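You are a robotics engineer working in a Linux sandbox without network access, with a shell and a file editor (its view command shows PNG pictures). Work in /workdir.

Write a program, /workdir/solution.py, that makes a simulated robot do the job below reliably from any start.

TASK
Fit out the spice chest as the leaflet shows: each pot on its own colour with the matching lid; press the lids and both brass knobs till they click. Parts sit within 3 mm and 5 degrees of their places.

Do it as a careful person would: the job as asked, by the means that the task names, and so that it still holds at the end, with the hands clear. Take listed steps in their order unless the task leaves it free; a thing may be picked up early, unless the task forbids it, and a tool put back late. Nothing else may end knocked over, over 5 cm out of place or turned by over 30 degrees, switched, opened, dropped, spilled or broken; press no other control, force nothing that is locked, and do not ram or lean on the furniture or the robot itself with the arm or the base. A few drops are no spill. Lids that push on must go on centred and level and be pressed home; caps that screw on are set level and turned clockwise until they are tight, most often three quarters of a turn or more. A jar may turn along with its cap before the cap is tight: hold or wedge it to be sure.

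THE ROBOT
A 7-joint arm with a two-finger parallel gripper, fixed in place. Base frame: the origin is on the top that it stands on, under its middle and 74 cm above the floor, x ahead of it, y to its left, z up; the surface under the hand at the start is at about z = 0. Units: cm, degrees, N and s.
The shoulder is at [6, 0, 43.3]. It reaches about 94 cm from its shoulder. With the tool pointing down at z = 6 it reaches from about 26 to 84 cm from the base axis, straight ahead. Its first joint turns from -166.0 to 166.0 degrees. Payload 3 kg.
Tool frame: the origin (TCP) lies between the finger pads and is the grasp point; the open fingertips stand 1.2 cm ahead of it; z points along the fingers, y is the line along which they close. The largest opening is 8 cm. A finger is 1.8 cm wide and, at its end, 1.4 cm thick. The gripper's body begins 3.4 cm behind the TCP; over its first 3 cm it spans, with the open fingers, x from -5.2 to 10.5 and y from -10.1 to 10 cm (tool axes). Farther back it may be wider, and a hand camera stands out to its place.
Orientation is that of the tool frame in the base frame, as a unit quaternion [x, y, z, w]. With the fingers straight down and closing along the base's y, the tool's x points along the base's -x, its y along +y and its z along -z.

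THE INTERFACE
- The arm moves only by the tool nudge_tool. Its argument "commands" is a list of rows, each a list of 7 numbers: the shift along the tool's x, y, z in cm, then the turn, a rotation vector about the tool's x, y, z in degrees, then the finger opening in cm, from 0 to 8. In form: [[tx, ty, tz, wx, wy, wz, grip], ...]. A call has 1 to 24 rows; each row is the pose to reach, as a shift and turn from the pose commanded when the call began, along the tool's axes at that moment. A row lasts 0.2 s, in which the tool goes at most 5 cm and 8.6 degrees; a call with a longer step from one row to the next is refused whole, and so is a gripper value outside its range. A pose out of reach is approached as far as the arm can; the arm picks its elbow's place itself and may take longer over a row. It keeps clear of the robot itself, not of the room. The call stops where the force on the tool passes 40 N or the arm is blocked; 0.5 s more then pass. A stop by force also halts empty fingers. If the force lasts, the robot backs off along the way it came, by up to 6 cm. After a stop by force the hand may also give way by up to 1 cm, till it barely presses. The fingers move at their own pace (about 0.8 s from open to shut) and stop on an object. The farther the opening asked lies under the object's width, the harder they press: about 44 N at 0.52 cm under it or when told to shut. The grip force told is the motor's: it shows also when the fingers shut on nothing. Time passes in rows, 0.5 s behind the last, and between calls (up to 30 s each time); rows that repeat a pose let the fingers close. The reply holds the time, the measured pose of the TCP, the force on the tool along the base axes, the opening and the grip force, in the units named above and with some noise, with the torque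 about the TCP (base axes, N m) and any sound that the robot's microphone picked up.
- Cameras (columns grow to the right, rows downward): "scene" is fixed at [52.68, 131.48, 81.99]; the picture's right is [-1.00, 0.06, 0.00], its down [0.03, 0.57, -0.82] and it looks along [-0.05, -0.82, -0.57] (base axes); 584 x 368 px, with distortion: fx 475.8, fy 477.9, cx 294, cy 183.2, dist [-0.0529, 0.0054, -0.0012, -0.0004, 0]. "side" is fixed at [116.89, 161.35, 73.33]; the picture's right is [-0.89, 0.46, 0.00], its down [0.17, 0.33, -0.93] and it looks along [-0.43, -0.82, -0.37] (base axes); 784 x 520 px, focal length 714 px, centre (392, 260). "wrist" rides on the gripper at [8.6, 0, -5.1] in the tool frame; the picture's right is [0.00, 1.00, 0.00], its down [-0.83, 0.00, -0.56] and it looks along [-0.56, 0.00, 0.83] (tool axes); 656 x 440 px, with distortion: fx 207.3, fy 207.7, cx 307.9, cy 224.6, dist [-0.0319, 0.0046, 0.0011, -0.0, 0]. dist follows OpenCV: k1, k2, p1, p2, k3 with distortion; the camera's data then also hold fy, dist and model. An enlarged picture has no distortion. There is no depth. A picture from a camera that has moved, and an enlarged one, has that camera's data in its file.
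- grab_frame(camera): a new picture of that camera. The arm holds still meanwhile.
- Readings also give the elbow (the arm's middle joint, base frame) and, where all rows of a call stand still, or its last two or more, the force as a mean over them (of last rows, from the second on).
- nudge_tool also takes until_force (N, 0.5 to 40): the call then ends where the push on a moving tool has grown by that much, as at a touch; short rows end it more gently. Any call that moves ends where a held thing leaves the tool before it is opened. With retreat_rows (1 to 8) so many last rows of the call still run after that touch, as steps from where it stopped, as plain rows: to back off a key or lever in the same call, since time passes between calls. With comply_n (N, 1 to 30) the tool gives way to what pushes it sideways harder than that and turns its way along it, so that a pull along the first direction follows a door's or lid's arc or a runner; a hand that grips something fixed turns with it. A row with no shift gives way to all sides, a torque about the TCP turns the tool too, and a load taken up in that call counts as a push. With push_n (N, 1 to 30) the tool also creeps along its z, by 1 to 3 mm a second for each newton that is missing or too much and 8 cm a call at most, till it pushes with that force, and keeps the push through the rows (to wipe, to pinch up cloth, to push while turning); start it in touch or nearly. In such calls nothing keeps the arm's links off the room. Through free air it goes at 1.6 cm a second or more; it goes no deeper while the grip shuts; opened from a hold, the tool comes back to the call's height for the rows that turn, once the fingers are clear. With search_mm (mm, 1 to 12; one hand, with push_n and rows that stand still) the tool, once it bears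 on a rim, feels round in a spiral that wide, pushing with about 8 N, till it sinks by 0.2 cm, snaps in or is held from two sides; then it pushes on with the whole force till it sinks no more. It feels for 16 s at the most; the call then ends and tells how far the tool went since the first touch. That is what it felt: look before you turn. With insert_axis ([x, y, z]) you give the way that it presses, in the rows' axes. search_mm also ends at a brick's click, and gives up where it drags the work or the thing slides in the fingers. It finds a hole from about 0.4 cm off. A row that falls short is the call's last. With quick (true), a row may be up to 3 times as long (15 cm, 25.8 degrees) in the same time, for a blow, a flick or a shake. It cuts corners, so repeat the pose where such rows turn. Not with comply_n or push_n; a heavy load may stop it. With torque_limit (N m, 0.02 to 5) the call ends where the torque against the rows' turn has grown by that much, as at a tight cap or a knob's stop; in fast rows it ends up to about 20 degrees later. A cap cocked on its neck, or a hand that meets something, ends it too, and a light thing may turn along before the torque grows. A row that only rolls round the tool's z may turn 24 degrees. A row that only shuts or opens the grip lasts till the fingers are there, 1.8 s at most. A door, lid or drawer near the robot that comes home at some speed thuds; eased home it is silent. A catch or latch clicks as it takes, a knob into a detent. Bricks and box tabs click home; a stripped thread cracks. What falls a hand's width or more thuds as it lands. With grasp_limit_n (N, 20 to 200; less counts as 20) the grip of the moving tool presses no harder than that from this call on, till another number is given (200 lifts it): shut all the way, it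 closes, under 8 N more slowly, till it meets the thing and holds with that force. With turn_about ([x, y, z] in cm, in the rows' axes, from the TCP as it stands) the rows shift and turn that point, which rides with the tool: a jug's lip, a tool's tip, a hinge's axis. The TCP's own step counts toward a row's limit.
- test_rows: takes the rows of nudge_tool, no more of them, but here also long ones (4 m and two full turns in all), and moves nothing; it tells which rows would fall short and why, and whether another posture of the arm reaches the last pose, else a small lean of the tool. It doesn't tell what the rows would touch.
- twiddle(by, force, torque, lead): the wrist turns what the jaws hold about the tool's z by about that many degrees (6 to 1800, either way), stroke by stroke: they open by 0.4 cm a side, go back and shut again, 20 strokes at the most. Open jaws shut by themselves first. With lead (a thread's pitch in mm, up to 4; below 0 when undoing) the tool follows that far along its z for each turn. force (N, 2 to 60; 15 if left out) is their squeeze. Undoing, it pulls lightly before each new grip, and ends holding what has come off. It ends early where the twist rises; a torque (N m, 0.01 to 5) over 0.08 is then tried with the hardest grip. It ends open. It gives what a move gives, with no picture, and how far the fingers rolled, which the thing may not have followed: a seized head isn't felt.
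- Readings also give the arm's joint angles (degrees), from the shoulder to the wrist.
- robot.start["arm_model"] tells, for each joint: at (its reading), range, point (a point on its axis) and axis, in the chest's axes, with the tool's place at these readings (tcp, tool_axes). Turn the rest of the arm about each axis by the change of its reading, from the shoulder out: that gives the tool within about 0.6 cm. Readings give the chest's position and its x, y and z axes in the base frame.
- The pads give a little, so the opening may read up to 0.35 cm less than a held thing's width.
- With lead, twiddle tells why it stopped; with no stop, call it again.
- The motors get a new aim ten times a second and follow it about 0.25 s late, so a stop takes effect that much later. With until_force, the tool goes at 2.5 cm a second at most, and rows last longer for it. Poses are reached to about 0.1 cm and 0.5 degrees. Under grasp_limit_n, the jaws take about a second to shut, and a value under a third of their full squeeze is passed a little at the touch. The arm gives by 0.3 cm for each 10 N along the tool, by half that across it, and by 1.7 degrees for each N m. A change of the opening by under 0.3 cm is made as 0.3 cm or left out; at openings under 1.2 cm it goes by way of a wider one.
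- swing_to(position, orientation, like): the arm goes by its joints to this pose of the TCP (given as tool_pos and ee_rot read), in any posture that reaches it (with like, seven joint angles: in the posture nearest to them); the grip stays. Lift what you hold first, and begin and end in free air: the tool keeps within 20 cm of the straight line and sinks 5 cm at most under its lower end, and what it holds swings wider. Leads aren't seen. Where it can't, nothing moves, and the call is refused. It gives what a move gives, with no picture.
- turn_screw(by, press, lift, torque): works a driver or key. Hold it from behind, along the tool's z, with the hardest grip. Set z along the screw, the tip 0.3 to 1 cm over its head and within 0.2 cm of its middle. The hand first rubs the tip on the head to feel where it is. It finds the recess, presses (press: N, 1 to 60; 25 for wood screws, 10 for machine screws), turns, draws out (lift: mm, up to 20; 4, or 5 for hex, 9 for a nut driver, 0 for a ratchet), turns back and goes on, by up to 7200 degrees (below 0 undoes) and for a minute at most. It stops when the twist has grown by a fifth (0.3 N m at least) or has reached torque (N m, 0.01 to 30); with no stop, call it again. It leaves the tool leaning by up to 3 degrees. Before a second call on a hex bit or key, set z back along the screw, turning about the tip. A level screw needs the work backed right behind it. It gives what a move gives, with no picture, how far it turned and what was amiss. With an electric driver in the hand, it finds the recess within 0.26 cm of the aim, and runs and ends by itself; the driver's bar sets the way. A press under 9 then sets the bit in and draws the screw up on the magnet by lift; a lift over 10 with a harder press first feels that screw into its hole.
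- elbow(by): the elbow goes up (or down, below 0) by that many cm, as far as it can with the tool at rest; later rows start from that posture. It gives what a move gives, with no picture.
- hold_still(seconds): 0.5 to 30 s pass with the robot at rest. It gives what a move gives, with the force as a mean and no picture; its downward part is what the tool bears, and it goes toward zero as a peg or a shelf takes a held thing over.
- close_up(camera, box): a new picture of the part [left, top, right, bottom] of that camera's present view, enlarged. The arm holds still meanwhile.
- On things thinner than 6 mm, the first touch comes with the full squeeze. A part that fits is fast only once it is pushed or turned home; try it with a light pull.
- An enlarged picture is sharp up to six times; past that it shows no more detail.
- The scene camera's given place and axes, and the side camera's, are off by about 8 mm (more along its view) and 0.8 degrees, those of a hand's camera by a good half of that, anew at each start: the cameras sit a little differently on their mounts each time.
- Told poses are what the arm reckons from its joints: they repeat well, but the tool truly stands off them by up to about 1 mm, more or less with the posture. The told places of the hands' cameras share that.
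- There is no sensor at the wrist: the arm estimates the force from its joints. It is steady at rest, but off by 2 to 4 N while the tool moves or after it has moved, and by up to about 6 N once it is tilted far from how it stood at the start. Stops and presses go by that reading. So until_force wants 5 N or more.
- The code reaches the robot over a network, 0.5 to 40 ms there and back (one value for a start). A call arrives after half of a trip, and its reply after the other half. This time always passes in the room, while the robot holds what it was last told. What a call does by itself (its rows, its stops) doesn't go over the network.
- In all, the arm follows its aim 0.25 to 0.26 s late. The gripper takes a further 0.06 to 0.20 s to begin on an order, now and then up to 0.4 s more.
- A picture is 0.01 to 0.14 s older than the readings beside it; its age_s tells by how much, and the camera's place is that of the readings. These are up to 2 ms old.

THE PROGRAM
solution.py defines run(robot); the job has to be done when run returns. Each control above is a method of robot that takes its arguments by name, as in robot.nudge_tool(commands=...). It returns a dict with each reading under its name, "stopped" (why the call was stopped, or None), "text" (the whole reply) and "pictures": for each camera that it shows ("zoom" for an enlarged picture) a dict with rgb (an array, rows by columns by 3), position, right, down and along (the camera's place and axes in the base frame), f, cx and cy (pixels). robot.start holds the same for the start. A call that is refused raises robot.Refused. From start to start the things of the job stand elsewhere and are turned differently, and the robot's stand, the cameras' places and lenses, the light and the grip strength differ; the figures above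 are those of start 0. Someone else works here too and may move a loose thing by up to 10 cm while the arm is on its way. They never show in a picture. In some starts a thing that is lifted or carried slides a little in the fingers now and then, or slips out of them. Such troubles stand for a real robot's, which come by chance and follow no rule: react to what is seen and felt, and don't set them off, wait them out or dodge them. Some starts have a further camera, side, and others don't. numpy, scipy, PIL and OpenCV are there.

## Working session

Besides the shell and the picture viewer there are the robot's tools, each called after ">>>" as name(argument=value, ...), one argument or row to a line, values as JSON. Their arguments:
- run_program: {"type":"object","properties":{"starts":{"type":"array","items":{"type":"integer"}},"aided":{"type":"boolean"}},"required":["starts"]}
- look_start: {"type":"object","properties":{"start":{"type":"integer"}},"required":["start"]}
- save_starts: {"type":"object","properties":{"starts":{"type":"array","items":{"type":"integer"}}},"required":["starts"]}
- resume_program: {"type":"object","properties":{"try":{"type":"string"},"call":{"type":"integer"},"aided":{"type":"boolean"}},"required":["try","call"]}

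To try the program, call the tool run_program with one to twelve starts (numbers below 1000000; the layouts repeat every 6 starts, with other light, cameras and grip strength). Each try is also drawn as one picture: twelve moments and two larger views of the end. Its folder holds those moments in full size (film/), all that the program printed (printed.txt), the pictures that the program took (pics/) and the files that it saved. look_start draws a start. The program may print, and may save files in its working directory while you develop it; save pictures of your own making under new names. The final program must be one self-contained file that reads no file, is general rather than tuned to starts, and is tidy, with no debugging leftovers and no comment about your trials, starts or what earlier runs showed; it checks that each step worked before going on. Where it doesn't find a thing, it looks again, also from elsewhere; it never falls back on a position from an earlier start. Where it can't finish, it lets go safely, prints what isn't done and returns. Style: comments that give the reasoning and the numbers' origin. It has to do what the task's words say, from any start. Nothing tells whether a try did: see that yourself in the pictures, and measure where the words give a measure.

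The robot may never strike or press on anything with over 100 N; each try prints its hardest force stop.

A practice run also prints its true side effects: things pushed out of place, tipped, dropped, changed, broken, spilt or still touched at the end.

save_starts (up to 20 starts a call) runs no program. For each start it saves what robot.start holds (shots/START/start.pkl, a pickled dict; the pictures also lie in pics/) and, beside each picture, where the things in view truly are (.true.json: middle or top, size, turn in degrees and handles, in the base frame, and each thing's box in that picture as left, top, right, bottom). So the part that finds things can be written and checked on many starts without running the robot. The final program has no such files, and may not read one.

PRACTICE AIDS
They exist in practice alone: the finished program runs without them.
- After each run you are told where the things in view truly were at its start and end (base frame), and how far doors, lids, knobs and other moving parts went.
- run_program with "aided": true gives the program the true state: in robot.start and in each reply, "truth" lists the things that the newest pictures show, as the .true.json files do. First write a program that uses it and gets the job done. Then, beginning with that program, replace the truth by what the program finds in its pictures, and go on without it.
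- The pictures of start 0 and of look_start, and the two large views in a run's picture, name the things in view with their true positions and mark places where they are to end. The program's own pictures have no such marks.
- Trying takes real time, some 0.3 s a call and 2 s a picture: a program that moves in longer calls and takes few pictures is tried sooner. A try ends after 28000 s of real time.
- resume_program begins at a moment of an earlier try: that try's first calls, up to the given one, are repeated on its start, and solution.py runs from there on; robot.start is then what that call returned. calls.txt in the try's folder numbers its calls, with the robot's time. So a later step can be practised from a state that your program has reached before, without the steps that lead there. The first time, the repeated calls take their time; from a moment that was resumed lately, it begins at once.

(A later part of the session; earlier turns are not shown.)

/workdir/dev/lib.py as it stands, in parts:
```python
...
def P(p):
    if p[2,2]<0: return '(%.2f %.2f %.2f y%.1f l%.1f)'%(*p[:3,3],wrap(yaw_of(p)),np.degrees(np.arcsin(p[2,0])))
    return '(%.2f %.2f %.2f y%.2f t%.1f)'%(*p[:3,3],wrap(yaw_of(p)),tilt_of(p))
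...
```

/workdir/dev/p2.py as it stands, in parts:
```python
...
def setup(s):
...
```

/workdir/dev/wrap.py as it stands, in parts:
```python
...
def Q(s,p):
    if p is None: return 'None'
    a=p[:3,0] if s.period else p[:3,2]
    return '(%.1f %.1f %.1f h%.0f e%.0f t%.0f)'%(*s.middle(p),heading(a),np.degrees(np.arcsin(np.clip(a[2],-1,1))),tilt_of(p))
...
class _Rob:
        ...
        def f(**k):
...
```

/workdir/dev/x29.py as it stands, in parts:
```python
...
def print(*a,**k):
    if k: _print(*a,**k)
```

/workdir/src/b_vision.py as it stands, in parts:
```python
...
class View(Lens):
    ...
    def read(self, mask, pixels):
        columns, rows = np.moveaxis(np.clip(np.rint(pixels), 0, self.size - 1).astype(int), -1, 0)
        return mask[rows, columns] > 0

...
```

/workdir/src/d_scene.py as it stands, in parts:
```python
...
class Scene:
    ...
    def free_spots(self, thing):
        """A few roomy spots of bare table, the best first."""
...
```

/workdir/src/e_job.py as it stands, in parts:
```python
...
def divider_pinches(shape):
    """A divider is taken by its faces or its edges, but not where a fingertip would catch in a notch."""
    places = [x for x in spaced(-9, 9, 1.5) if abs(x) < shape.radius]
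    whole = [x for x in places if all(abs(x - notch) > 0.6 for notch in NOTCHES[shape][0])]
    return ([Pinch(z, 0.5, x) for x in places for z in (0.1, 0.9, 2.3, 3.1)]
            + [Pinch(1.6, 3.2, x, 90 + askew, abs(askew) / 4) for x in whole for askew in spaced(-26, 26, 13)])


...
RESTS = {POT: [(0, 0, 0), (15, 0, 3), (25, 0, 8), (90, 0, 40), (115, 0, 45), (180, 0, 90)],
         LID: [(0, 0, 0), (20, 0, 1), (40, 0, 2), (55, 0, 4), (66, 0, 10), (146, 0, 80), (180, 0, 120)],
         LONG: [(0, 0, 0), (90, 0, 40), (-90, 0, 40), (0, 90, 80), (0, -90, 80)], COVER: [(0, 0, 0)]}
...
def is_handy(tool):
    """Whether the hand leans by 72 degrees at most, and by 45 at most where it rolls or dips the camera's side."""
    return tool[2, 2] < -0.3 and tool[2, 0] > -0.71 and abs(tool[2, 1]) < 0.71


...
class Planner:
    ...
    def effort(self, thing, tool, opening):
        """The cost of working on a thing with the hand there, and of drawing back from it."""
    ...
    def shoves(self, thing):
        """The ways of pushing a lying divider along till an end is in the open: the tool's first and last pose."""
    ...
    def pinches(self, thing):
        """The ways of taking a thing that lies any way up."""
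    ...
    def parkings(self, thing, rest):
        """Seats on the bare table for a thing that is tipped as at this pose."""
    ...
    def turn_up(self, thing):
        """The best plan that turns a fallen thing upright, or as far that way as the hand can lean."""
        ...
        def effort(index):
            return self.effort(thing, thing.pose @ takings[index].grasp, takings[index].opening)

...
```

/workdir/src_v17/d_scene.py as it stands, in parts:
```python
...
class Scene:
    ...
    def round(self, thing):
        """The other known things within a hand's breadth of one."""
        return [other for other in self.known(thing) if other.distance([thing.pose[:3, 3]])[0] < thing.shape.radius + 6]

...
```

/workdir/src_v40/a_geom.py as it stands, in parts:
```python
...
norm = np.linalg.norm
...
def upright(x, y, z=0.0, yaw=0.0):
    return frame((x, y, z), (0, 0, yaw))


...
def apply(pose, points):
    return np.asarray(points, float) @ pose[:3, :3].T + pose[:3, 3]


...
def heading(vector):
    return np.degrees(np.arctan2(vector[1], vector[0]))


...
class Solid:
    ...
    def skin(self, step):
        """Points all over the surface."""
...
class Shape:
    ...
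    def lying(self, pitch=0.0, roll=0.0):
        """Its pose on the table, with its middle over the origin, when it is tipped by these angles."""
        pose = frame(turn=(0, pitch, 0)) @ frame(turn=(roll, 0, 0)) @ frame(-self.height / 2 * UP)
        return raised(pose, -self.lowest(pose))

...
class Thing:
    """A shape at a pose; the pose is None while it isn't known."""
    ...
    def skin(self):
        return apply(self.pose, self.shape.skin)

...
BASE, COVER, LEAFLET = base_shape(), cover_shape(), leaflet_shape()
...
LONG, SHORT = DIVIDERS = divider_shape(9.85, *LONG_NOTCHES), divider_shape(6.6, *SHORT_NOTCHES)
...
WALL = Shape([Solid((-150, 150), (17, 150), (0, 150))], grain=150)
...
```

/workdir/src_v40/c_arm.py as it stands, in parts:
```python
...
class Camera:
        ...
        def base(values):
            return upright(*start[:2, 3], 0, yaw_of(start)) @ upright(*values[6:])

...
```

```bash
cd /workdir && cat src/d_scene.py
```

```text
# ------------------------------------------------------------------------------------- scene

# The leaflet's order of the colours, with each one's red, green and blue against a mid grey.
COLOURS = {"brown": (0.85, 0.5, 0.35), "yellow": (1.6, 1.15, 0.2), "red": (1.4, 0.3, 0.25),
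           "black": (0.35, 0.35, 0.35), "green": (0.4, 0.85, 0.35), "white": (1.7, 1.6, 1.5)}

# The range of a part's hues, from the dividers' wood. A sheen takes up to 0.5 off that wood's warmth;
# teak is less green by 0.11 or more, and brass is both warmer and greener.
HUES = {LONG: [(-0.5, -0.055), (0.2, 0.055)], KNOB: [(0, -0.03), (4, 1.5)]}
HUES[SHORT] = HUES[LONG]

FACES = {POT: ring(1.5, 3.0), LID: ring(1.6, 0.9)}      # where a pot's or lid's colour is read

# Where the survey looks from: bearing from the work, distance from the shoulder's axis, lean.
# Far out it keeps to the work's own bearing, since walls may stand to either side.
OUTLOOKS = [(0, 48, 22), (8, 73, 12), (-35, 38, 30), (-70, 38, 30), (25, 38, 30), (-4, 74, 8),
            (0, 36, 40), (20, 70, 15), (-45, 45, 15), (65, 38, 30)]
OUTLOOK_HEIGHT = 31                           # over the leaflet's top, which is at 27
CLEAR = 2.0                                   # the gap that a swinging hand keeps


def tint(rgb, grey=1.0):
    """Brightness and two measures of hue against a grey; a sheen shortens these, but keeps their direction."""
    red, green, blue = np.log(np.divide(rgb, grey) + 0.1)
    hue = np.array([red - green, (red + green) / 2 - blue])
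    return np.r_[np.max([red, green, blue]), hue / (norm(hue) + 0.25)]


def name_colours(tints, colours):
    """The best way to give each tint another of the colours."""
    costs = [[norm(seen - tint(COLOURS[colour])) ** 2 for colour in colours] for seen in tints]
    return [colours[column] for column in linear_sum_assignment(costs)[1]]


def read_tint(view, pose, face, grey, lightness=1.0):
    """The tint of a face against the grey round it, which takes out the light's strength and cast."""
    face, grey = (np.median(view.colours(apply(pose, edges[:, :3])), axis=0) for edges in (face, grey))
    return tint(face, (grey + 1) / lightness)


def sight_base(view, middle, span):
    """The pose that the base seems to have to a camera that may sit 2 cm off along its view."""
    found = best(fit(view, BASE, guess, FREE, 0.8)
                 for foot in (-1.8, -0.9, 0, 0.9, 1.8) for guess in guesses(view, BASE, middle, span, foot, 2))
    if found.score:
        found = fit(view, BASE, found.pose, FREE, 0.3)
    return found.pose if found.score > PLAIN and found.shown > 0.6 else None


class Scene:
    """Where the things are, and the ways of finding that out."""

    def __init__(self, arm):
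        self.arm, self.camera = arm, Camera(arm)
        self.stand, self.leaflet = Thing(STAND, np.eye(4)), Thing(LEAFLET, name="leaflet")
        self.base, self.cover, self.rack = Thing(BASE, name="base"), Thing(COVER, name="cover"), Thing(RACK)
        self.dividers = [Thing(LONG, name="long divider"), Thing(SHORT, name="first short divider"),
                         Thing(SHORT, name="second short divider")]
        self.pots = {colour: Thing(POT, name=f"{colour} pot") for colour in COLOURS}
        self.lids = {colour: Thing(LID, name=f"{colour} lid") for colour in COLOURS}
        self.knobs = [Thing(KNOB, name="first knob"), Thing(KNOB, name="second knob")]
        self.pins = [Thing(PIN, name="pin"), Thing(PIN, name="pin")]
        # Large things come first, so that their details aren't taken for small ones.
        self.parts = [self.cover, *self.dividers, *self.lids.values(), *self.pots.values(), *self.knobs]
        self.things = [self.stand, self.base, *self.pins, self.leaflet, *self.parts]
        self.fitted = self.base.riders = [*self.pins]
        self.bearing, self.spots = 0.0, {}
        self.wall = self.table = None
        self.woods = []                       # the dividers' hues
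        self.tints = {}                       # of the pots and lids that are found but not yet told apart

    def known(self, *but):
        return [thing for thing in self.things if thing.pose is not None and thing not in but]

    def missing(self):
        return [thing for thing in self.things if thing.pose is None]

    def before(self, thing):
        """The things that may hide some of this one from the camera."""
        points, eye = thing.skin[::3], self.camera.eye
        return [other for other in self.known(thing) if other.shape.hides(other.pose, points, eye, 1.2).any()]

    def lose(self, thing):
        thing.lost_at, thing.pose = thing.middle, None
        self.tints.pop(thing, None)
        if thing in self.fitted:
            self.fitted.remove(thing)

    def lift(self, thing):
        """Notes that a thing leaves its place."""
        thing.fallen = False
        if thing in self.fitted:
            self.fitted.remove(thing)

    def join(self, pot, lid):
        """Notes that a lid is fast on its pot: from now on the two are one part."""
        pot.shape, pot.pose = CLOSED_POT, lid.pose @ inverse(ON_POT)
        for things in (self.things, self.parts, self.fitted):
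            things.remove(lid)

    def inland(self, points):
        """How far points lie within the outline of all that stood on the table, where there surely is table."""
        return np.array([cv2.pointPolygonTest(self.table, point[:2].tolist(), True) for point in points])

    def free_spots(self, thing):
        """A few roomy spots of bare table, the best first."""
        points = self.base.middle * (1, 1, 0) + around(50, 2)
        points = points[self.inland(points) > 0]
        room = np.min([self.inland(points) + 12] + [other.distance(points) for other in self.known(thing)], axis=0)
        # A leaning hand takes up some 16 cm, and the arm is most at ease 45 cm from its shoulder.
        merit = np.minimum(room, 16) - ((norm(points - self.arm.shoulder, axis=1) - 45) / 8) ** 2
        spots = []
        for index in np.argsort(-merit):
            if merit[index] > merit.max() - 7 and all(apart(spot, frame(points[index])) > 7 for spot in spots):
                spots.append(frame(points[index]))
        return spots[:5]

    # Moving and looking about

    def travel(self, goal, carried=(), clear=CLEAR):
        """Swings the hand to a pose by the lowest way that keeps clear of everything. Tells whether it got there."""
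        arm, things = self.arm, self.known(*carried)
        skin = np.vstack([arm.hand.shape.skin[::3], *(apply(inverse(arm.pose), thing.skin[::2]) for thing in carried)])
        last, tops = arm.posture(goal), [thing.skin[:, 2].max() for thing in things]
        if last is None:
            raise Trouble("it is out of reach")

        def gaps(joints):
            points = apply(arm.forward(joints)[0], skin)
            lowest = points[:, 2].min()
            return np.array([lowest] + [thing.distance(points).min() if top + 1.5 * clear > lowest else 1.5 * clear
                                        for thing, top in zip(things, tops)])

        def over(pose, like, level, off_wall):
            """A posture above a pose; near the stand it lies farther out, where the arm is folded less tightly."""
            pose = raised(frame(-off_wall * self.wall.pose[:3, 1]) @ pose if self.wall else pose, level - pose[2, 3])
            outward = toward(heading(pose[:3, 3] - arm.shoulder))
            postures = (arm.posture(frame(out * outward) @ pose, like) for out in range(0, 20, 3))
            return next((joints for joints in postures if joints is not None and joints[3] < 158), None)

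        arm.raise_elbow()
        # Where the way begins or ends close to something, it only must not come much closer.
        margins = np.minimum(clear, 0.7 * np.minimum(gaps(arm.joints), gaps(last)) - 0.1)
        for off_wall, level in product((0, 6, 12), (0, *range(10, 40, 3))):
            ends = [(pose, like) for pose, like in ((arm.pose, arm.joints), (goal, last)) if pose[2, 3] < level]
            way = [arm.joints, *(over(*end, level, off_wall) for end in ends), last]
            if all(joints is not None for joints in way) and all(
                    (gaps(joints) > margins).all() for leg in zip(way, way[1:]) for joints in np.linspace(*leg, 25)):
                log('   way', level, off_wall)
                return all(arm.swing(arm.forward(joints)[0], joints) for joints in way[1:-1]) and arm.swing(goal, last)
        log('NOWAY', P(arm.pose), arm.joints, P(goal))
        return False

    def overlook(self, bearing, distance, lean):
        """Rises straight up, swings to an outlook and takes a picture there."""
        arm, bearing = self.arm, np.clip(bearing, -110, 110)       # the stand's post is at 138
        if arm.pose[2, 3] < OUTLOOK_HEIGHT - 1:
            arm.move(raised(arm.aim, OUTLOOK_HEIGHT - arm.aim[2, 3]))
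        pose = hand_pose(arm.shoulder + distance * toward(bearing) + OUTLOOK_HEIGHT * UP, bearing, lean)
        for _ in range(10):
            if self.wall and self.wall.distance(apply(pose, arm.hand.shape.skin)).min() < 0:
                pose = frame(-3 * toward(bearing)) @ pose
        self.travel(pose)
        return self.camera.look()

    def outlook_at(self, point, turn=0):
        """The outlook nearest to a point, or that many degrees round the shoulder from it."""
        away = (point - self.arm.shoulder)[:2]
        distance = np.clip(norm(away), 38, 73)
        return heading(away) + turn, distance, np.interp(distance, (38, 73), (30, 12))

    def outlooks(self):
        return [(self.bearing + turn, distance, lean) for turn, distance, lean in OUTLOOKS]

    def find_base(self):
        """A first sighting of the base; the search starts where the room's camera is aimed."""
        room = self.arm.robot.start["pictures"]["scene"]
        aim = room["position"] - room["along"] * room["position"][2] / room["along"][2]
        self.bearing = heading(aim - self.arm.shoulder)
        for outlook in self.outlooks():
            view = self.overlook(*outlook)
            pose = sight_base(view, view.eye, 28)
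            if pose is not None:
                return view, pose
        raise Trouble("the base isn't to be seen")

    def calibrate(self):
        """Looks at the base from several sides. That shows how the camera sits, and the spots' colours."""
        def add(view):
            pose = sight_base(view, self.base.middle, 3)
            if pose is not None:
                sightings.append((view, nearest(BASE, pose, self.base.pose)))
                self.base.pose = self.camera.calibrate(sightings)

        sightings = [self.find_base()]
        self.base.pose = self.camera.calibrate(sightings)
        middle = self.base.pose[:3, 3]
        self.bearing = heading(middle - self.arm.shoulder)
        for turn in (-18, 18):
            add(self.overlook(*self.outlook_at(middle, turn)))
        for turn, lean, height in ((0, 0, 16), (-80, 20, 19), (0, 34, 17), (80, 20, 19), (160, 10, 18)):
            self.arm.swing(hand_pose(middle + height * UP, self.bearing + turn, lean))
            add(self.camera.look(self.base.skin))
        if len(sightings) < 7:
            raise Trouble("the base isn't where it was")
        tints = [np.median([read_tint(view, pose, ring(1.3, FLOOR, *spot), ring(2.3, FLOOR, *spot), 1.2)
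                            for view, pose in sightings], axis=0) for spot in SPOTS]
        self.spots = dict(zip(name_colours(tints, list(COLOURS)), SPOTS))
        for pin, side in zip(self.pins, SIDES):
            pin.pose = self.base.pose @ upright(side * PIN_X, 0, WALL_TOP + TAB)

    # Finding things

    def has_room(self, thing, pose, gap, *but):
        """Whether a thing at that pose would keep this far from all others."""
        points = apply(pose, [*thing.shape.skin, *(solid.pose[:3, 3] for solid in thing.shape.solids)])
        return all(other.distance(points).min() > gap for other in self.known(thing, *but)
                   if apart(pose, other.pose) < thing.shape.radius + other.shape.radius + 6)

    def enter(self, thing, pose, view):
        thing.pose, thing.lead = pose, 0.02
        if thing.shape in FACES:
            self.tints[thing] = read_tint(view, pose, FACES[thing.shape], ring(4.5, 0))
        if thing.shape in DIVIDERS and not thing.fallen:
            face = apply(pose, line((-6, 0, 2.4), (6, 0, 2.4))[:, :3])
            self.woods.append(np.median(hues(view.colours(face)), axis=0))
        if thing is self.leaflet:
            self.wall = Thing(WALL, pose)
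            self.things.append(self.wall)

    def search(self, view, shape):
        """Finds missing things of one shape that stand in a picture; each is proved in an enlarged one."""
        foot, holders = (RACK_FLOOR, [self.rack]) if shape in DIVIDERS else (0, [])
        reach, least_shown = (1.5, 0.4) if shape is LEAFLET else (0.5, 0.7)
        fits = [fit(view, shape, guess, STANDING, reach, self.known())
                for guess in guesses(view, shape, view.eye, 34, foot, 20, self.known())]
        for pose, score, shown in sorted(fits, key=lambda found: -found.score):
            thing = next((thing for thing in self.missing() if thing.shape is shape), None)
            if thing and score > 0.3 and shown > least_shown and self.has_room(thing, pose, -0.15, *holders):
                points = apply(pose, shape.skin)
                wary = thing.fallen or shape in DIVIDERS and thing.lost_at is not None
                close = self.look_for(shape, points) if wary else self.camera.look(points)
                found = fit(close, shape, pose, others=self.known())
                # A lost divider that fits only so-so may be leaning, and is left to the search for fallen things.
                if found.score > PLAIN and (is_there(shape, found) or not wary):
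                    self.enter(thing, found.pose, close)

    def see_fallen(self, view, thing):
        """Fits a thing that may lie any way up. Parts look much alike when turned over, so earlier looks count too."""
        shape, others = thing.shape, self.before(thing)
        floor = RACK_FLOOR * (self.rack.distance([thing.middle * (1, 1, 0)])[0] < 0.5)
        same = fit_tumbled(view, shape, thing.pose, others)
        if shape is KNOB and (across := fit_crosswise(view, same, floor, others)):
            same, thing.lead = fit_tumbled(view, shape, across.pose, others), 0.02
        turned = fit_tumbled(view, shape, shape.turned_over(same.pose), others)
        same = best([same, fit_tumbled(view, shape, shape.turned_over(turned.pose), others)])
        lead = notch_lead(view, shape, same.pose, others) if shape in DIVIDERS else same.score - turned.score
        lead += 0.7 * thing.lead + (1 if shape is COVER else 0.01)         # the cover is too broad to turn over
        thing.lead, free = abs(lead), same if lead > 0 else turned
        free = free._replace(pose=shape.spun_level(free.pose))
        resting = fit_resting(view, shape, free.pose, floor, others)
        log('   same v%d %.2f turned %.2f lead %.2f' % (view.n, same.score, turned.score, lead), 'free', Q(shape, free.pose), 'rest', Q(shape, resting.pose), '%.2f' % resting.score)
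        lowest = shape.lowest(free.pose)
        borne = lowest > -1 and (lowest < 0.4 and shape is not KNOB or not self.has_room(thing, free.pose, 1.2))
        alike = resting.score + FREEDOM > free.score or is_near(free.pose, resting.pose)
        return resting if not borne or alike and self.has_room(thing, resting.pose, -0.4) else free

    def look_for(self, shape, points):
        """An enlarged picture in which the known things lend a lost one no edges."""
        view = self.camera.look(points)
        if shape in HUES:
            view.keep_to(*(np.median(self.woods, axis=0) + HUES[shape]))
        # Without all that is near the rack's ribs, too little would be left of a small part that lies on them.
        things = self.known() if shape in POTS else self.known(self.rack)
        view.ignore([thing for thing in things if thing in self.dividers or shape not in DIVIDERS])
        return view

    def prove_fallen(self, shape, pose):
        """Fits a fallen shape anew in a picture of its own."""
        thing = Thing(shape, pose)
        found = discounted(self.see_fallen(self.look_for(shape, thing.skin), thing))
        log('FALLEN', Q(shape, found.pose), 's%.2f v%.2f' % found[1:])
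        return found if self.has_room(thing, found.pose, -1.5) else best([])

    def search_fallen(self, shape, middle):
        """The best fit of a shape that lies any way up within 9 cm of a point, on the table or on other things."""
        spots = np.array([middle + shift + floor * UP for shift in around(6, 5.7) for floor in (0, 2.5, 5, 7.5)])
        gaps = [spots[:, 2]] + [thing.distance(spots) for thing in self.known(self.stand, self.leaflet)]
        view = self.look_for(shape, middle + ring(6 + 0.7 * shape.radius, 3)[:, :3])
        found = best(discounted(fit(view, shape, pose, TUMBLED, 0.6, self.before(Thing(shape, pose))))
                     for pose in fallen_guesses(view, shape, spots[np.min(gaps, axis=0) < 2.4], 3.3))
        return self.prove_fallen(shape, found.pose) if found.score > 0.35 else found

    def recover(self, thing):
        """Looks for a thing round where it was lost, then everywhere. A find has to hold from a second outlook."""
        thing.fallen, middle = True, thing.lost_at * (1, 1, 0)
        for outlook in [self.outlook_at(middle, turn) for turn in (0, -20, 20)] + self.outlooks():
            view, found = self.overlook(*outlook), best([])
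            self.review(view)
            for place in middle + around(30 if thing.shape.period else 120, 15):       # only round things roll far
                if found.score < SURE and norm((place - view.eye)[:2]) < 28 and view.shows(place[None])[0]:
                    found = best([found, self.search_fallen(thing.shape, place)])
            if found.score > FAINT:
                self.overlook(*max((self.outlook_at(found.pose[:3, 3], turn) for turn in (-8, 8)),
                                   key=lambda other: abs(other[0] - outlook[0])))
                found = self.prove_fallen(thing.shape, found.pose)
            if found.score > PLAIN:
                self.enter(thing, found.pose, self.camera.look(apply(found.pose, thing.shape.skin)))
                return

    def tell_apart(self, kind):
        """Pots and lids are entered as they come; comparing them all tells best which is which."""
        colours = [colour for colour, thing in kind.items() if thing.pose is None or thing in self.tints]
        found = [(self.tints.pop(thing), thing.pose, thing.fallen) for thing in kind.values() if thing in self.tints]
        for colour in colours:
            kind[colour].pose = None
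        for colour, (_, pose, fallen) in zip(name_colours([row[0] for row in found], colours) if found else (), found):
            kind[colour].pose, kind[colour].fallen = pose, fallen

    def survey(self):
        """Looks for all that is missing, from one outlook after another."""
        if self.missing() and self.rack in self.things:
            self.follow_rack()
        for thing in self.missing():
            if thing.fallen:
                self.recover(thing)
        for outlook in 2 * self.outlooks():
            if self.missing():
                view = self.overlook(*outlook)
                self.review(view)
                for shape in dict.fromkeys(thing.shape for thing in self.missing()):
                    self.search(view, shape)
        for thing in self.missing():
            if thing.lost_at is not None and not thing.fallen:     # it may have been knocked over
                self.recover(thing)
        self.tell_apart(self.pots)
        self.tell_apart(self.lids)
        if self.missing():
            raise Missing(f"the {self.missing()[0].name} isn't to be seen")
        if self.table is None:
            middle = np.mean([divider.middle for divider in self.dividers], axis=0)
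            self.rack.pose = upright(*middle[:2], 0, yaw_of(self.dividers[0].pose))
            self.things.append(self.rack)
            points = np.vstack([(0, 0, 0)] + [thing.skin for thing in self.known(self.stand, self.wall)])
            self.table = cv2.convexHull(points[:, :2].astype(np.float32))

    # Keeping track

    def note(self, thing, pose):
        """Notes where a thing is seen. Once the cover hides the base, the whole chest goes by the cover."""
        if thing is self.cover and thing in self.fitted:
            thing, pose = self.base, pose @ inverse(thing.pose) @ self.base.pose
        thing.shift_to(pose)

    def locate(self, thing, give=None):
        """Corrects a thing's pose from a new picture. False if that ought to show it there, but doesn't."""
        view = self.camera.look(thing.skin)
        if thing.fallen and not give:
            found = self.see_fallen(view, thing)
        else:
            reach = 0.8 * min(1, thing.shape.radius)       # else a thin thing's one side may pass for its other
            found = best_fit(view, thing.shape, thing.pose, give or STANDING, reach, self.before(thing))
        if is_there(thing.shape, found):
            self.note(thing, found.pose)
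        return is_there(thing.shape, found) or found.shown <= HIDDEN

    def locate_base(self):
        if not self.locate(self.base, NEARLY_LEVEL):
            raise Trouble("the base isn't where it was")

    def locate_pin(self, pin):
        """Brass on brass may not show; then the pin's hole in the cover tells where it is."""
        if not self.locate(pin):
            if not self.locate(self.cover):
                raise Trouble("the chest isn't where it was")
            hole = min((self.cover.pose @ upright(side * PIN_X, 0, TAB) for side in SIDES),
                       key=lambda pose: apart(pose, pin.pose))
            if apart(hole, pin.pose) > 0.14:       # the hole's play
                pin.pose = hole
            self.locate(pin)

    def review(self, view):
        """Strikes out the loose parts that a picture ought to show but doesn't."""
        for thing in self.known(*self.fitted):
            if thing in self.parts and apart(thing.pose, view.camera) < 30:
                found = fit(view, thing.shape, thing.pose, others=self.before(thing))
                if found.shown > 0.8 and not is_there(thing.shape, found) and not self.locate(thing):
                    self.lose(thing)

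    def follow_rack(self):
        """Looks where the rack is. It is loose, so a divider that tips on its way out can drag it along."""
        rack = self.rack
        self.overlook(*self.outlook_at(rack.middle))
        view = self.camera.look(apply(rack.pose, ring(10, 0)[:, :3]))
        found = best(fit(view, RACK, guess, others=self.before(rack))
                     for guess in [rack.pose, *guesses(view, RACK, rack.middle, 11, 0, 8)])
        log('RACK v%d' % view.n, P(found.pose), '%.2f' % found.score, offset(rack.pose, nearest(RACK, found.pose, rack.pose)))
        if found.score > FAINT:
            rack.pose = found.pose

    def confirm(self, thing):
        """Makes sure that a thing stands level in the chest, and notes exactly where."""
        if not self.locate(thing):
            thing.fallen = True
            self.lose(thing)
            raise Trouble(f"the {thing.name} doesn't sit in its place")

    def search_chest(self, pot):
        """Looks whether a lost pot has dropped upright into a compartment."""
        places = [Thing(pot.shape, self.base.pose @ upright(*spot, FLOOR)) for spot in SPOTS]
        found = best(best_fit(self.camera.look(place.skin), pot.shape, place.pose, STANDING, 0.8, self.before(place))
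                     for place in places if self.has_room(pot, place.pose, -0.4))
        log('CHEST', P(found.pose), '%.2f' % found.score)
        if found.score > PLAIN + FREEDOM:          # an empty compartment's rings lend it a few edges
            pot.pose, pot.fallen = found.pose, False

    def inspect(self):
        """Looks from above where the chest stands now, and which pots sit in it."""
        top = self.cover if self.cover in self.fitted else self.base
        view = self.overlook(*self.outlook_at(top.middle))
        found = best(fit(view, top.shape, guess, reach=0.8)
                     for guess in [top.pose, *guesses(view, top.shape, top.middle, 14, top.pose[2, 3], 3)])
        self.note(top, nearest(top.shape, found.pose, top.pose))
        if not self.locate(top):
            raise Trouble("the chest isn't where it was")
        for pot in self.pots.values() if top is self.base else ():
            if pot in self.fitted:
                self.confirm(pot)
            elif pot.pose is None and pot.fallen:
                self.search_chest(pot)
```

```bash
cd /workdir && ls runs/048_start97 runs/048_start97/film; ls runs/048_start97/pics | tail -8; cat runs/048_start97/printed.txt | head -20; cat dev/mm.py
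```

```text
runs/048_start97:
calls.txt
film
film.png
pics
printed.txt
solution.py

runs/048_start97/film:
00_0s.png
01_20s.png
02_45s.png
03_66s.png
04_89s.png
05_107s.png
06_135s.png
07_191s.png
08_264s.png
09_315s.png
10_397s.png
11_466s.png
337_zoom.json
337_zoom.png
339_wrist.json
339_wrist.png
340_zoom.json
340_zoom.png
341_zoom.json
341_zoom.png
first short divider: it slipped out of the fingers
first short divider: it has slid in the fingers
first short divider: there is no room for the hand
first short divider: there is no room for the hand
first short divider: there is no room for the hand
first short divider: there is no room for the hand
first short divider: there is no room for the hand
first short divider: there is no room for the hand
first short divider: there is no room for the hand
Not done: first short divider, second short divider, brown pot, yellow pot, red pot, black pot, green pot, white pot, brown lid, yellow lid, red lid, black lid, green lid, white lid, cover, first knob, second knob
# mm.py try ncol scale n1 n2 ... : montage of a try's own pictures
import sys,glob,cv2,numpy as np
d='/workdir/runs/'+sys.argv[1]+'/pics/'; n=int(sys.argv[2]); s=float(sys.argv[3]); ims=[]
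for k in sys.argv[4:]:
    f=[p for p in glob.glob(d+'%03d_*.png'%int(k))][0]
    im=cv2.resize(cv2.imread(f),(int(656*s),int(440*s)),interpolation=cv2.INTER_AREA)
    ims.append(cv2.putText(im,k,(4,18),0,.6,(0,255,255),2))
while len(ims)%n: ims.append(ims[0]*0)
cv2.imwrite('/workdir/pics/a.png',np.vstack([np.hstack(ims[i:i+n]) for i in range(0,len(ims),n)]))
```

```bash
cd /workdir && python3 dev/mm.py 048_start97 2 1 339 341 && cat dev/lib.py | head -30 && cat runs/048_start97/pics/341_zoom.json
```

```text
import pickle,time,json,sys,glob
exec(''.join(open(f).read() for f in sorted(glob.glob('/workdir/src/*.py'))))
from mlib import save
np.set_printoptions(precision=2,suppress=True,linewidth=200)
def P(p):
    if p[2,2]<0: return '(%.2f %.2f %.2f y%.1f l%.1f)'%(*p[:3,3],wrap(yaw_of(p)),np.degrees(np.arcsin(p[2,0])))
    return '(%.2f %.2f %.2f y%.2f t%.1f)'%(*p[:3,3],wrap(yaw_of(p)),tilt_of(p))
def Q(s,p):
    if p is None: return 'None'
    a=p[:3,0] if s.period else p[:3,2]
    return '(%.1f %.1f %.1f h%.0f e%.0f t%.0f)'%(*s.middle(p),heading(a),np.degrees(np.arcsin(np.clip(a[2],-1,1))),tilt_of(p))
def log(*a): print(*a)
View.n=0
class Run:
    def __init__(s,d):
        s.d=sorted(glob.glob(f'/workdir/runs/*_start{d}'))[-1] if '_' not in str(d) else '/workdir/runs/'+d
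        s.c={}; s.F=[] if '/019_' in s.d else pickle.load(open(s.d+'/fits.pkl','rb'))
    def view(s,n):
        k=n//20*20
        if k not in s.c: s.c[k]=pickle.load(open(s.d+'/views%03d.pkl'%k,'rb'))
        p=s.c[k][n-k]; return View(dict(p,rgb=cv2.imdecode(p['png'],1)),p['camera'],Thing(hand_shape(round(p['opening'],1)),p['tool']))
    def args(s,f): return dict(f[3],others=[Thing(globals()[a],b) for a,b in f[3]['others']])
def draw(v,items,txt='',gain=1.3):
    im=np.clip(v.rgb*gain,0,255).astype(np.uint8)
    for sh,p,t,oth in items:
        e=sh.outline(p,v.eye); e=e[v.shows(e[:,:3],oth)]
        for u in v.project(e[:,:3]): cv2.circle(im,(int(round(u[0])),int(round(u[1]))),0 if v.dist.any() else 1,(0,255,255),-1)
        cv2.putText(im,t,tuple(int(a) for a in v.project(p[:3,3])),0,.5,(255,0,255))
    cv2.putText(im,txt,(4,16),0,.6,(255,255,0),2)
    return im
{"position": [15.63, -31.66, 39.67], "right": [0.9549, 0.2971, 0.001], "down": [0.2963, -0.9524, 0.0707], "along": [0.022, -0.0673, -0.9975], "f": 1228.6, "cx": 177.9, "cy": 294.4, "age_s": 0.127}
```

View /workdir/pics/a.png

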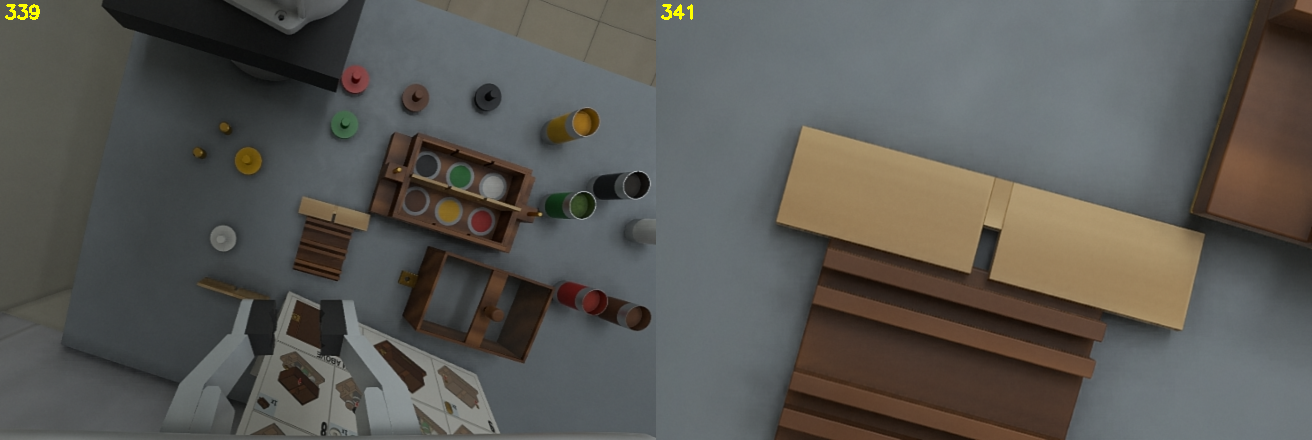

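```bash
cd /workdir && cat > dev/q7.py <<'EOF'
from lib import *
import lib
from p2 import setup
lib.log=lambda *a:0
L=1
job,S=setup(L); A=S.arm
st=pickle.load(open([f for f in sorted(glob.glob('/workdir/runs/0[234]*_start*/state*.pkl')) if int(f.split('start')[1].split('/')[0])%6==L][-1],'rb'))
S.leaflet.pose=[t[2] for t in st['things'] if t[1]=='LEAFLET'][0]; S.wall=Thing(WALL,S.leaflet.pose); S.things.append(S.wall); S.table=st['table']
S.dividers[0].pose=S.base.pose@upright(0,0,2); S.dividers[2].pose=upright(7.5,-50,0,0); S.lids['white'].pose=upright(2.4,-41.2); S.lids['black'].pose=upright(41.3,-1.5)
S.lids['yellow'].pose=upright(3,-28); S.knobs[0].pose=upright(0,-22)
d=S.dividers[1]
c=json.load(open('/workdir/runs/048_start97/pics/341_zoom.json')); im=cv2.imread('/workdir/runs/048_start97/pics/341_zoom.png'); h,w=im.shape[:2]
def pt(u,v,z):
    u*=w/656; v*=h/440
    r=np.array(c['along'])+np.array(c['right'])*(u-c['cx'])/c['f']+np.array(c['down'])*(v-c['cy'])/c['f']; p=np.array(c['position'])
    return p+r*(z-p[2])/r[2]
C=np.array([pt(148,127,.5),pt(547,233,.5),pt(524,330,1),pt(121,222,1)]); print(C,C.mean(0),heading(C[1]-C[0]))
print('base corner',pt(535,215,2),'model',apply(S.base.pose,BASE.skin)[np.argmin(norm(apply(S.base.pose,BASE.skin)-pt(535,215,2),axis=1))])
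print('rack corner',pt(172,245,1.5),pt(450,322,1.5), 'rack',S.rack.skin.min(0),S.rack.skin.max(0))
print('cover',P(S.cover.pose),S.cover.skin.min(0),S.cover.skin.max(0))
EOF
cd dev && python3 q7.py; grep -n "STRETCH" ../src/*.py; grep -n "def hand_shape" -A22 ../src/*.py
```

```text
[[ 14.02 -29.55   0.5 ]
 [ 27.16 -29.     0.5 ]
 [ 27.3  -32.19   1.  ]
 [ 14.12 -32.68   1.  ]] [ 20.65 -30.85   0.75] 2.374593255344026
base corner [ 26.19 -28.69   2.  ] model [ 26.73 -28.09   2.  ]
rack corner [ 15.86 -32.89   1.5 ] [ 24.86 -32.62   1.5 ] rack [ 16.22 -42.75   0.  ] [ 25.58 -31.85   1.5 ]
cover (50.70 -38.20 0.00 y-180.00 t0.0) [ 36.9  -45.55   0.  ] [ 64.5  -30.85   7.7 ]
../src/a_geom.py:346:STRETCH = Shape([block(1, 0.25, 0, DIVIDER_HEIGHT)],                        # 2 cm of a divider's length
../src/b_vision.py:422:    seen = best(fit(near_view, STRETCH, pose @ near_part @ upright(0, y), (0.001, 0.2, 1, 0.001, 0.001, 0.001), 0.15)
../src/b_vision.py:430:    seen = best(fit(far_view, STRETCH, start, (0.001,) * 5 + (1,), 0.2, pivot=end) for start in swung)
../src/e_job.py:208:            if scene.has_room(Thing(STRETCH), frame(length * way) @ end, 2.6, thing) and all(
../src/a_geom.py:328:def hand_shape(opening):
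../src/a_geom.py-329-    """The hand in the tool frame: body, wrist, the box on its back, the camera, the fingers."""
../src/a_geom.py-330-    solids = [block(2.0, 10.1, -6, -3.4), block(2.4, 10.3, -11.5, -6), cylinder(4.6, -30, -11),
../src/a_geom.py-331-              block(2.6, 9.2, -14.5, -11.5), Solid((-5.25, -2.4), (-1.7, 1.7), (-8.3, -4.4)),
../src/a_geom.py-332-              Solid((-1.3, 1.3), (-1.3, 1.3), (-1.3, 1.3), pose=frame((9.2, 0, -6.7), (0, -34, 0))),
../src/a_geom.py-333-              Solid((-3, 3), (-0.6, 0.6), (-0.5, 0.5), pose=frame((5.6, 0, -8.4), (0, -21, 0)))]
../src/a_geom.py-334-    for s in SIDES:
../src/a_geom.py-335-        pad = s * opening / 2
../src/a_geom.py-336-        solids += [Solid((-0.9, 0.9), (pad, pad + 1.4 * s), (-0.6, 1.2)),
../src/a_geom.py-337-                   Solid((-1.0, 1.0), (pad + 0.8 * s, pad + 2.0 * s), (-1.5, -0.6)),
../src/a_geom.py-338-                   Solid((-1.1, 1.1), (pad + 1.2 * s, pad + 2.6 * s), (-3.4, -1.5))]
../src/a_geom.py-339-    return Shape(solids)
../src/a_geom.py-340-
../src/a_geom.py-341-
../src/a_geom.py-342-BASE, COVER, LEAFLET = base_shape(), cover_shape(), leaflet_shape()
../src/a_geom.py-343-LONG_NOTCHES, SHORT_NOTCHES = ((-PITCH / 2, PITCH / 2), 1), ((0,), -1)
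../src/a_geom.py-344-LONG, SHORT = DIVIDERS = divider_shape(9.85, *LONG_NOTCHES), divider_shape(6.6, *SHORT_NOTCHES)
../src/a_geom.py-345-NOTCHES = {LONG: LONG_NOTCHES, SHORT: SHORT_NOTCHES}
../src/a_geom.py-346-STRETCH = Shape([block(1, 0.25, 0, DIVIDER_HEIGHT)],                        # 2 cm of a divider's length
../src/a_geom.py-347-                [line((-1, y, z), (1, y, z), 0.06) for y in (-0.25, 0.25) for z in (0, DIVIDER_HEIGHT)], DIVIDER_HEIGHT)
../src/a_geom.py-348-RIBS = [(slot + 0.32 * s, slot + 0.92 * s) for slot in (-4, 0, 4) for s in SIDES]
../src/a_geom.py-349-RACK = Shape([block(4.5, 5.3, 0, RACK_FLOOR)] + [Solid((-4.5, 4.5), rib, (0, 1.5)) for rib in RIBS],
../src/a_geom.py-350-             [rectangle(-4.5, 4.5, *rib, 1.5) for rib in RIBS] + [rectangle(-4.5, 4.5, -5.3, 5.3, RACK_FLOOR, 0.25)],
```

```bash
cd /workdir && python3 - <<'EOF'
s=open('dev/q7.py').read().split("c=json.load")[0]
s+='''
for x,y,roll in ((21.15,-30.3,-81),(21.15,-30.3,99),(20.65,-30.6,-81),(21.4,-30.1,-90)):
    d.pose=upright(x,y,0,2.4)@SHORT.lying(0,roll); t=time.time()
    p=job.planner.turn_up(d); print(Q(SHORT,d.pose),'turn_up',p.cost)
    sh=next(job.planner.shoves(d),None)
    if sh:
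        d.pose=upright(*(sh[1]-sh[0])[:2,3]*(1-.6/norm((sh[1]-sh[0])[:2,3])))@d.pose; p=job.planner.turn_up(d)
        print('   ',P(sh[0]),P(sh[1]),'after',Q(SHORT,d.pose),p.cost,p.seat is not None and P(d.pose@p.grasp),'%.0fs'%(time.time()-t))
'''
open('dev/q7.py','w').write(s)
EOF
cd dev && python3 q7.py
```

```text
(21.1 -30.3 0.5 h2 e0 t81) turn_up inf
    (29.75 -29.94 1.36 y-87.6 l-0.0) (24.15 -30.17 1.36 y-87.6 l-0.0) after (16.2 -30.5 0.5 h2 e0 t81) inf False 7s
(21.1 -30.3 0.5 h2 e0 t99) turn_up inf
    (29.75 -29.94 1.36 y-87.6 l-0.0) (24.15 -30.17 1.36 y-87.6 l-0.0) after (16.2 -30.5 0.5 h2 e0 t99) inf False 8s
(20.6 -30.6 0.5 h2 e0 t81) turn_up inf
    (29.25 -30.24 1.36 y-87.6 l-0.0) (25.65 -30.39 1.36 y-87.6 l-0.0) after (17.7 -30.7 0.5 h2 e0 t81) inf False 8s
(21.4 -30.1 0.3 h2 e0 t90) turn_up inf
```

```bash
cd /workdir && cat src/c_arm.py | sed -n 1,200p
```

```text
# --------------------------------------------------------------------------------------- arm

class Trouble(Exception):
    """A step didn't work out, but may be tried again."""


class Cramped(Trouble):
    """The hand can't get at a part."""


class Missing(Exception):
    """A part wasn't found from any outlook."""


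class Arm:
    """The robot's controls, in terms of poses."""

    def __init__(self, robot):
        self.robot = robot
        model, chest = robot.start["arm_model"], np.array(robot.start["chest position"])
        self.zero, self.limits = np.array(model["at"]), np.array(model["range"])
        self.points = np.array(model["point"]) + chest
        self.axes = model["axis"] / norm(model["axis"], axis=1, keepdims=True)
        self.tcp = frame(model["tcp"] + chest,
                         Rotation.from_matrix(np.transpose(model["tool_axes"])).as_rotvec(degrees=True))
        self.shoulder = self.points[0] * (1, 1, 0)
        self.clicked = False
        self.note(robot.start)
        self.grip = min(self.opening, 8.0)

    def note(self, reply, aim=None):
        """Keeps a reply's readings and the commanded pose, from which rows count. Tells whether the aim was reached."""
        self.pose = frame(reply["tool_pos"], Rotation.from_quat(reply["ee_rot"]).as_rotvec(degrees=True))
        self.joints, self.force = np.array(reply["joint angles"]), np.array(reply["force"])
        self.opening = reply["opening"]
        self.listen(reply)
        if "left the tool" in reply["text"]:       # the fingers may still be closing
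            self.opening = self.robot.hold_still(seconds=1.5)["opening"]
        arrived = aim is not None and not reply["stopped"] and "out of reach" not in reply["text"]
        self.aim = aim if arrived else self.pose
        return arrived

    def listen(self, reply):
        self.clicked |= any(sound in str(reply.get("heard")) for sound in ("snap", "click"))

    def forward(self, joints):
        """The tool's pose at these joint angles, with a point on each joint's axis and the axes."""
        link, points, axes = np.eye(4), [], []
        for point, axis, angle in zip(self.points, self.axes, joints - self.zero):
            points.append(apply(link, point))
            axes.append(link[:3, :3] @ axis)
            turn = frame(turn=axis * angle)
            turn[:3, 3] = point - turn[:3, :3] @ point
            link = link @ turn
        return link @ self.tcp, np.array(points), np.array(axes)

    def posture(self, pose, like=None):
        """Joint angles for a pose with the elbow up, or None where it is out of comfortable reach.

        The wrist turns more than once round; it is kept in mid range, or wound up as in `like`.
        """
        bearing = heading(pose[:3, 3] - self.shoulder)
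        low, high = self.limits[:, 0] + 3, self.limits[:, 1] - 3
        low[3] = 32                            # the elbow is straight at 27, and near that it can't steer
        wrist = self.limits[6].mean() if like is None else like[6]
        joints = np.array([bearing, 20, 0, 120, 0, 40, wrist + wrap(bearing - yaw_of(pose) - wrist)])
        ease = np.array([1, 1, 0.2, 1, 1, 1, 1])           # the third joint would tip the elbow sideways
        for _ in range(40):
            tool, points, axes = self.forward(joints)
            # A turn counts as the arc that it makes at the wrist's distance, 20 cm.
            miss = np.r_[pose[:3, 3] - tool[:3, 3], 20 * tool[:3, :3] @ np.radians(offset(tool, pose)[3:])]
            if norm(miss) < 0.02:
                return joints
            rates = np.r_[np.cross(axes, tool[:3, 3] - points).T, 20 * axes.T] * ease
            step = np.degrees(rates.T @ np.linalg.solve(rates @ rates.T + np.eye(6), miss)) * ease
            joints = np.clip(joints + step * min(1, 20 / np.abs(step).max()), low, high)
        return None

    def strain(self, pose):
        """How awkward a pose is: a nearly shut elbow or a twisted forearm lets the arm drift into odd postures."""
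        joints = self.posture(pose)
        # The robot keeps the camera's housing 13 cm from the middle of the arm's foot, as test_rows tells.
        spare = norm(apply(pose, (7.8, 0, -6.3)) - self.shoulder - 17 * UP) - 13
        if joints is None or spare <= 0:
            return np.inf
        folded, twisted = max(0, joints[3] - 154) / 5, joints[4] / 30
        return folded ** 2 + twisted ** 2 + (0.3 / spare) ** 2 + abs(joints[6] - self.limits[6].mean()) / 500

    def raise_elbow(self):
        """Near its stand the arm may fold the elbow out sideways, and a swing from there would dip."""
        _, _, axes = self.forward(self.joints)
        if abs(axes[3, 2]) > 0.25:                 # its axis is 15 degrees off level
            self.note(self.robot.elbow(by=40))     # more than the upper arm's length: as far as it goes

    def swing(self, pose, joints=None):
        """Goes to a pose by turning all joints evenly. Tells whether it got there."""
        joints = self.posture(pose) if joints is None else joints
        if joints is None:
            raise Trouble("it is out of reach")
        halfway = (self.joints + joints) / 2
        middle = self.forward(halfway)[0]
        # An arc that strays far from the straight line is refused, so it is made in halves.
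        if norm((middle - (self.pose + pose) / 2)[:3, 3]) < 10:
            place, turn = pose[:3, 3].tolist(), Rotation.from_matrix(pose[:3, :3]).as_quat().tolist()
            try:
                return self.note(self.robot.swing_to(position=place, orientation=turn, like=joints.tolist()), pose)
            except self.robot.Refused:
                if np.abs(joints - self.joints).max() < 20:
                    raise
        return self.swing(middle, halfway) and self.swing(pose, joints)

    def rows(self, poses):
        return [[*offset(self.aim, pose).tolist(), float(self.grip)] for pose in poses]

    def move(self, *corners, pace=3.0, **options):
        """Goes through the poses in straight lines, by `pace` cm a row at most. Tells whether it got there."""
        path = []
        for start, end in zip((self.aim, *corners), corners):
            step = offset(start, end)
            count = int(max(norm(step[:3]) / pace, norm(step[3:]) / 7)) + 1
            path += [start @ frame(step[:3] * k / count, step[3:] * k / count) for k in range(1, count + 1)]
        for first in range(0, len(path), 24):
            poses = path[first:first + 24]
            if not self.note(self.robot.nudge_tool(commands=self.rows(poses), **options), poses[-1]):
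                return False
        return True

    def settle(self, pose):
        """Comes to a pose in free air, slowly and from above, so that the arm doesn't overshoot."""
        if self.move(raised(pose, 0.5), pace=0.5, until_force=15):
            self.move(pose, pose, pace=0.1, until_force=15)
        self.aim = self.pose                   # so the next move makes good whatever is missing

    def can_reach(self, pose):
        return "would fall short" not in self.robot.test_rows(commands=self.rows([pose]))

    def set_grip(self, grip, **options):
        self.grip = grip
        return self.move(self.aim, **options)

    @property
    def hand(self):
        return Thing(hand_shape(round(self.opening, 1)), self.pose)


class Camera:
    """The hand camera. `error` leads from its told pose to its true one."""

    def __init__(self, arm):
        self.arm, self.error = arm, np.eye(4)
        self.whole = arm.robot.start["pictures"]["wrist"]
        self.told_mount = inverse(arm.pose) @ self.told(self.whole)

    @staticmethod
    def told(picture):
        axes = np.transpose([picture["right"], picture["down"], picture["along"]])
        return frame(picture["position"], Rotation.from_matrix(axes).as_rotvec(degrees=True))

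    @property
    def mount(self):
        return self.told_mount @ self.error

    @property
    def eye(self):
        return (self.arm.pose @ self.mount)[:3, 3]

    def look(self, points=None):
        """A new picture, enlarged to the points if any are given."""
        lens = Lens(self.whole, self.arm.pose @ self.mount)
        box = None
        if points is not None:
            pixels = lens.project(points)
            low, high = pixels.min(axis=0), pixels.max(axis=0)
            # Past six times an enlarged picture gains no detail.
            half = max(1.4 * ((high - low) / lens.size).max(), 1 / 6) * lens.size / 2
            if half[0] < 0.4 * lens.size[0]:
                middle = np.clip((low + high) / 2, half, lens.size - half)
                box = np.r_[middle - half, middle + half].astype(int).tolist()
        robot = self.arm.robot
        reply = robot.close_up(camera="wrist", box=box) if box else robot.grab_frame(camera="wrist")
        self.arm.listen(reply)
        picture = reply["pictures"]["zoom" if box else "wrist"]
        return View(picture, self.told(picture) @ self.error, self.arm.hand)

    def calibrate(self, sightings):
        """Finds the error that makes all views agree on one level base, and returns the base's pose.

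        Each sighting is a view and the pose that the base seemed to have in it.
        """
        points, start = BASE.edges[::12, :3], sightings[0][1]

        def base(values):
            return upright(*start[:2, 3], 0, yaw_of(start)) @ upright(*values[6:])

        def misses(values):
            rows = []
            for view, seeming in sightings:
                seen = apply(inverse(view.camera) @ seeming, points)
```

```bash
cd /workdir && python3 - <<'EOF'
s=open('dev/q7.py').read().split("for x,y,roll in")[0]
s+='''
for x,y,roll in ((16.2,-30.5,-81),(13.2,-30.6,-81),(9.2,-30.8,-81)):
    S.lids['yellow'].pose=upright(-3,-22)
    d.pose=upright(x,y,0,2.4)@SHORT.lying(0,roll); t=time.time()
    pin=list(job.planner.pinches(d)); ok=[p for p in pin if np.isfinite(job.planner.effort(d,d.pose@p.grasp,p.opening))]
    print(len(pin),len(ok),sorted({round(p.grasp[0,3]) for p in ok}))
    for pitch,roll,left in RESTS[SHORT]:
        rest=SHORT.lying(pitch,roll); print('  ',pitch,roll,len(job.planner.parkings(d,rest)),sum(is_handy(rest@p.grasp) for p in ok))
    p=job.planner.turn_up(d); print(Q(SHORT,d.pose),'turn_up',p.cost,p.seat is not None and (P(d.pose@p.grasp),Q(SHORT,p.seat)))
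print([P(s) for s in S.free_spots(d)])
'''
open('dev/q8.py','w').write(s)
EOF
cd dev && python3 q8.py
```

```text
0 0 []
   0 0 28 0
   90 0 20 0
   -90 0 20 0
   0 90 4 0
   0 -90 4 0
(16.2 -30.5 0.5 h2 e0 t81) turn_up inf False
0 0 []
   0 0 28 0
   90 0 20 0
   -90 0 20 0
   0 90 4 0
   0 -90 4 0
(13.2 -30.6 0.5 h2 e0 t81) turn_up inf False
0 0 []
   0 0 28 0
   90 0 20 0
   -90 0 20 0
   0 90 4 0
   0 -90 4 0
(9.2 -30.8 0.5 h2 e0 t81) turn_up inf False
['(48.40 -6.64 0.00 y0.00 t0.0)', '(31.40 -36.09 0.00 y0.00 t0.0)', '(-2.60 -32.62 0.00 y0.00 t0.0)', '(6.40 -30.89 0.00 y0.00 t0.0)', '(10.40 -41.28 0.00 y0.00 t0.0)']
```

```bash
cd /workdir && python3 - <<'EOF'
s=open('dev/q7.py').read().split("for x,y,roll in")[0]
s+='''
for roll in range(-90,-40,3):
    d.pose=upright(21.15,-30.3,0,2.4)@SHORT.lying(0,roll); t=time.time()
    pin=list(job.planner.pinches(d)); ok=[p for p in pin if np.isfinite(job.planner.effort(d,d.pose@p.grasp,p.opening))]
    print(roll,len(pin),len(ok),sorted({round(p.grasp[0,3]) for p in ok}),sorted({round(p.opening,1) for p in pin}))
'''
open('dev/q8.py','w').write(s)
EOF
cd dev && python3 q8.py
```

```text
-90 270 0 [] [4.5]
-87 278 0 [] [4.5]
-84 44 0 [] [4.5]
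-81 0 0 [] []
-78 264 0 [] [4.5]
-75 264 0 [] [4.5]
-72 264 0 [] [4.5]
-69 76 0 [] [4.5]
-66 254 0 [] [4.5]
-63 254 0 [] [4.5]
-60 254 0 [] [4.5]
-57 140 0 [] [4.5]
-54 0 0 [] []
-51 0 0 [] []
-48 0 0 [] []
-45 162 0 [] [1.8]
-42 316 0 [] [1.8]
```

```bash
cd /workdir && grep -n "def spaced" -A5 src/a_geom.py && sed -i 's/for askew in spaced(-26, 26, 13)\])/for askew in spaced(-30, 30, 6)])/' src/e_job.py && grep -n "askew" src/e_job.py && cd dev && time python3 q8.py && python3 q7.py
```

```text
90:def spaced(low, high, step):
91-    return np.linspace(low, high, int(np.ceil((high - low) / step)) + 1)
92-
93-
94-def around(radius, step):
95-    """Level shifts in a honeycomb of that radius, the shortest first."""
42:            + [Pinch(1.6, 3.2, x, 90 + askew, abs(askew) / 4) for x in whole for askew in spaced(-30, 30, 6)])
-90 270 0 [] [4.5]
-87 278 0 [] [4.5]
-84 312 0 [] [4.5]
-81 286 0 [] [4.5]
-78 404 0 [] [4.5]
-75 308 0 [] [4.5]
-72 454 0 [] [4.5]
-69 314 0 [] [4.5]
-66 498 0 [] [4.5]
-63 314 0 [] [4.5]
-60 468 0 [] [4.5]
-57 270 0 [] [4.5]
-54 168 0 [] [4.5]
-51 0 0 [] []
-48 0 0 [] []
-45 162 0 [] [1.8]
-42 316 0 [] [1.8]
(21.1 -30.3 0.5 h2 e0 t81) turn_up inf
    (29.75 -29.94 1.36 y-87.6 l-0.0) (24.15 -30.17 1.36 y-87.6 l-0.0) after (16.2 -30.5 0.5 h2 e0 t81) 55.18507091940879 (14.43 -30.59 1.82 y-177.6 l47.9) 13s
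(21.1 -30.3 0.5 h2 e0 t99) turn_up inf
    (29.75 -29.94 1.36 y-87.6 l-0.0) (24.15 -30.17 1.36 y-87.6 l-0.0) after (16.2 -30.5 0.5 h2 e0 t99) 55.18507091940879 (14.43 -30.59 1.82 y-177.6 l47.9) 13s
(20.6 -30.6 0.5 h2 e0 t81) turn_up 56.68213567215113
    (29.25 -30.24 1.36 y-87.6 l-0.0) (25.65 -30.39 1.36 y-87.6 l-0.0) after (17.7 -30.7 0.5 h2 e0 t81) 55.3578368408411 (14.43 -30.87 1.82 y-177.6 l47.9) 12s
(21.4 -30.1 0.3 h2 e0 t90) turn_up inf
real	1m3.924s
user	1m1.572s
sys	0m0.197s
```

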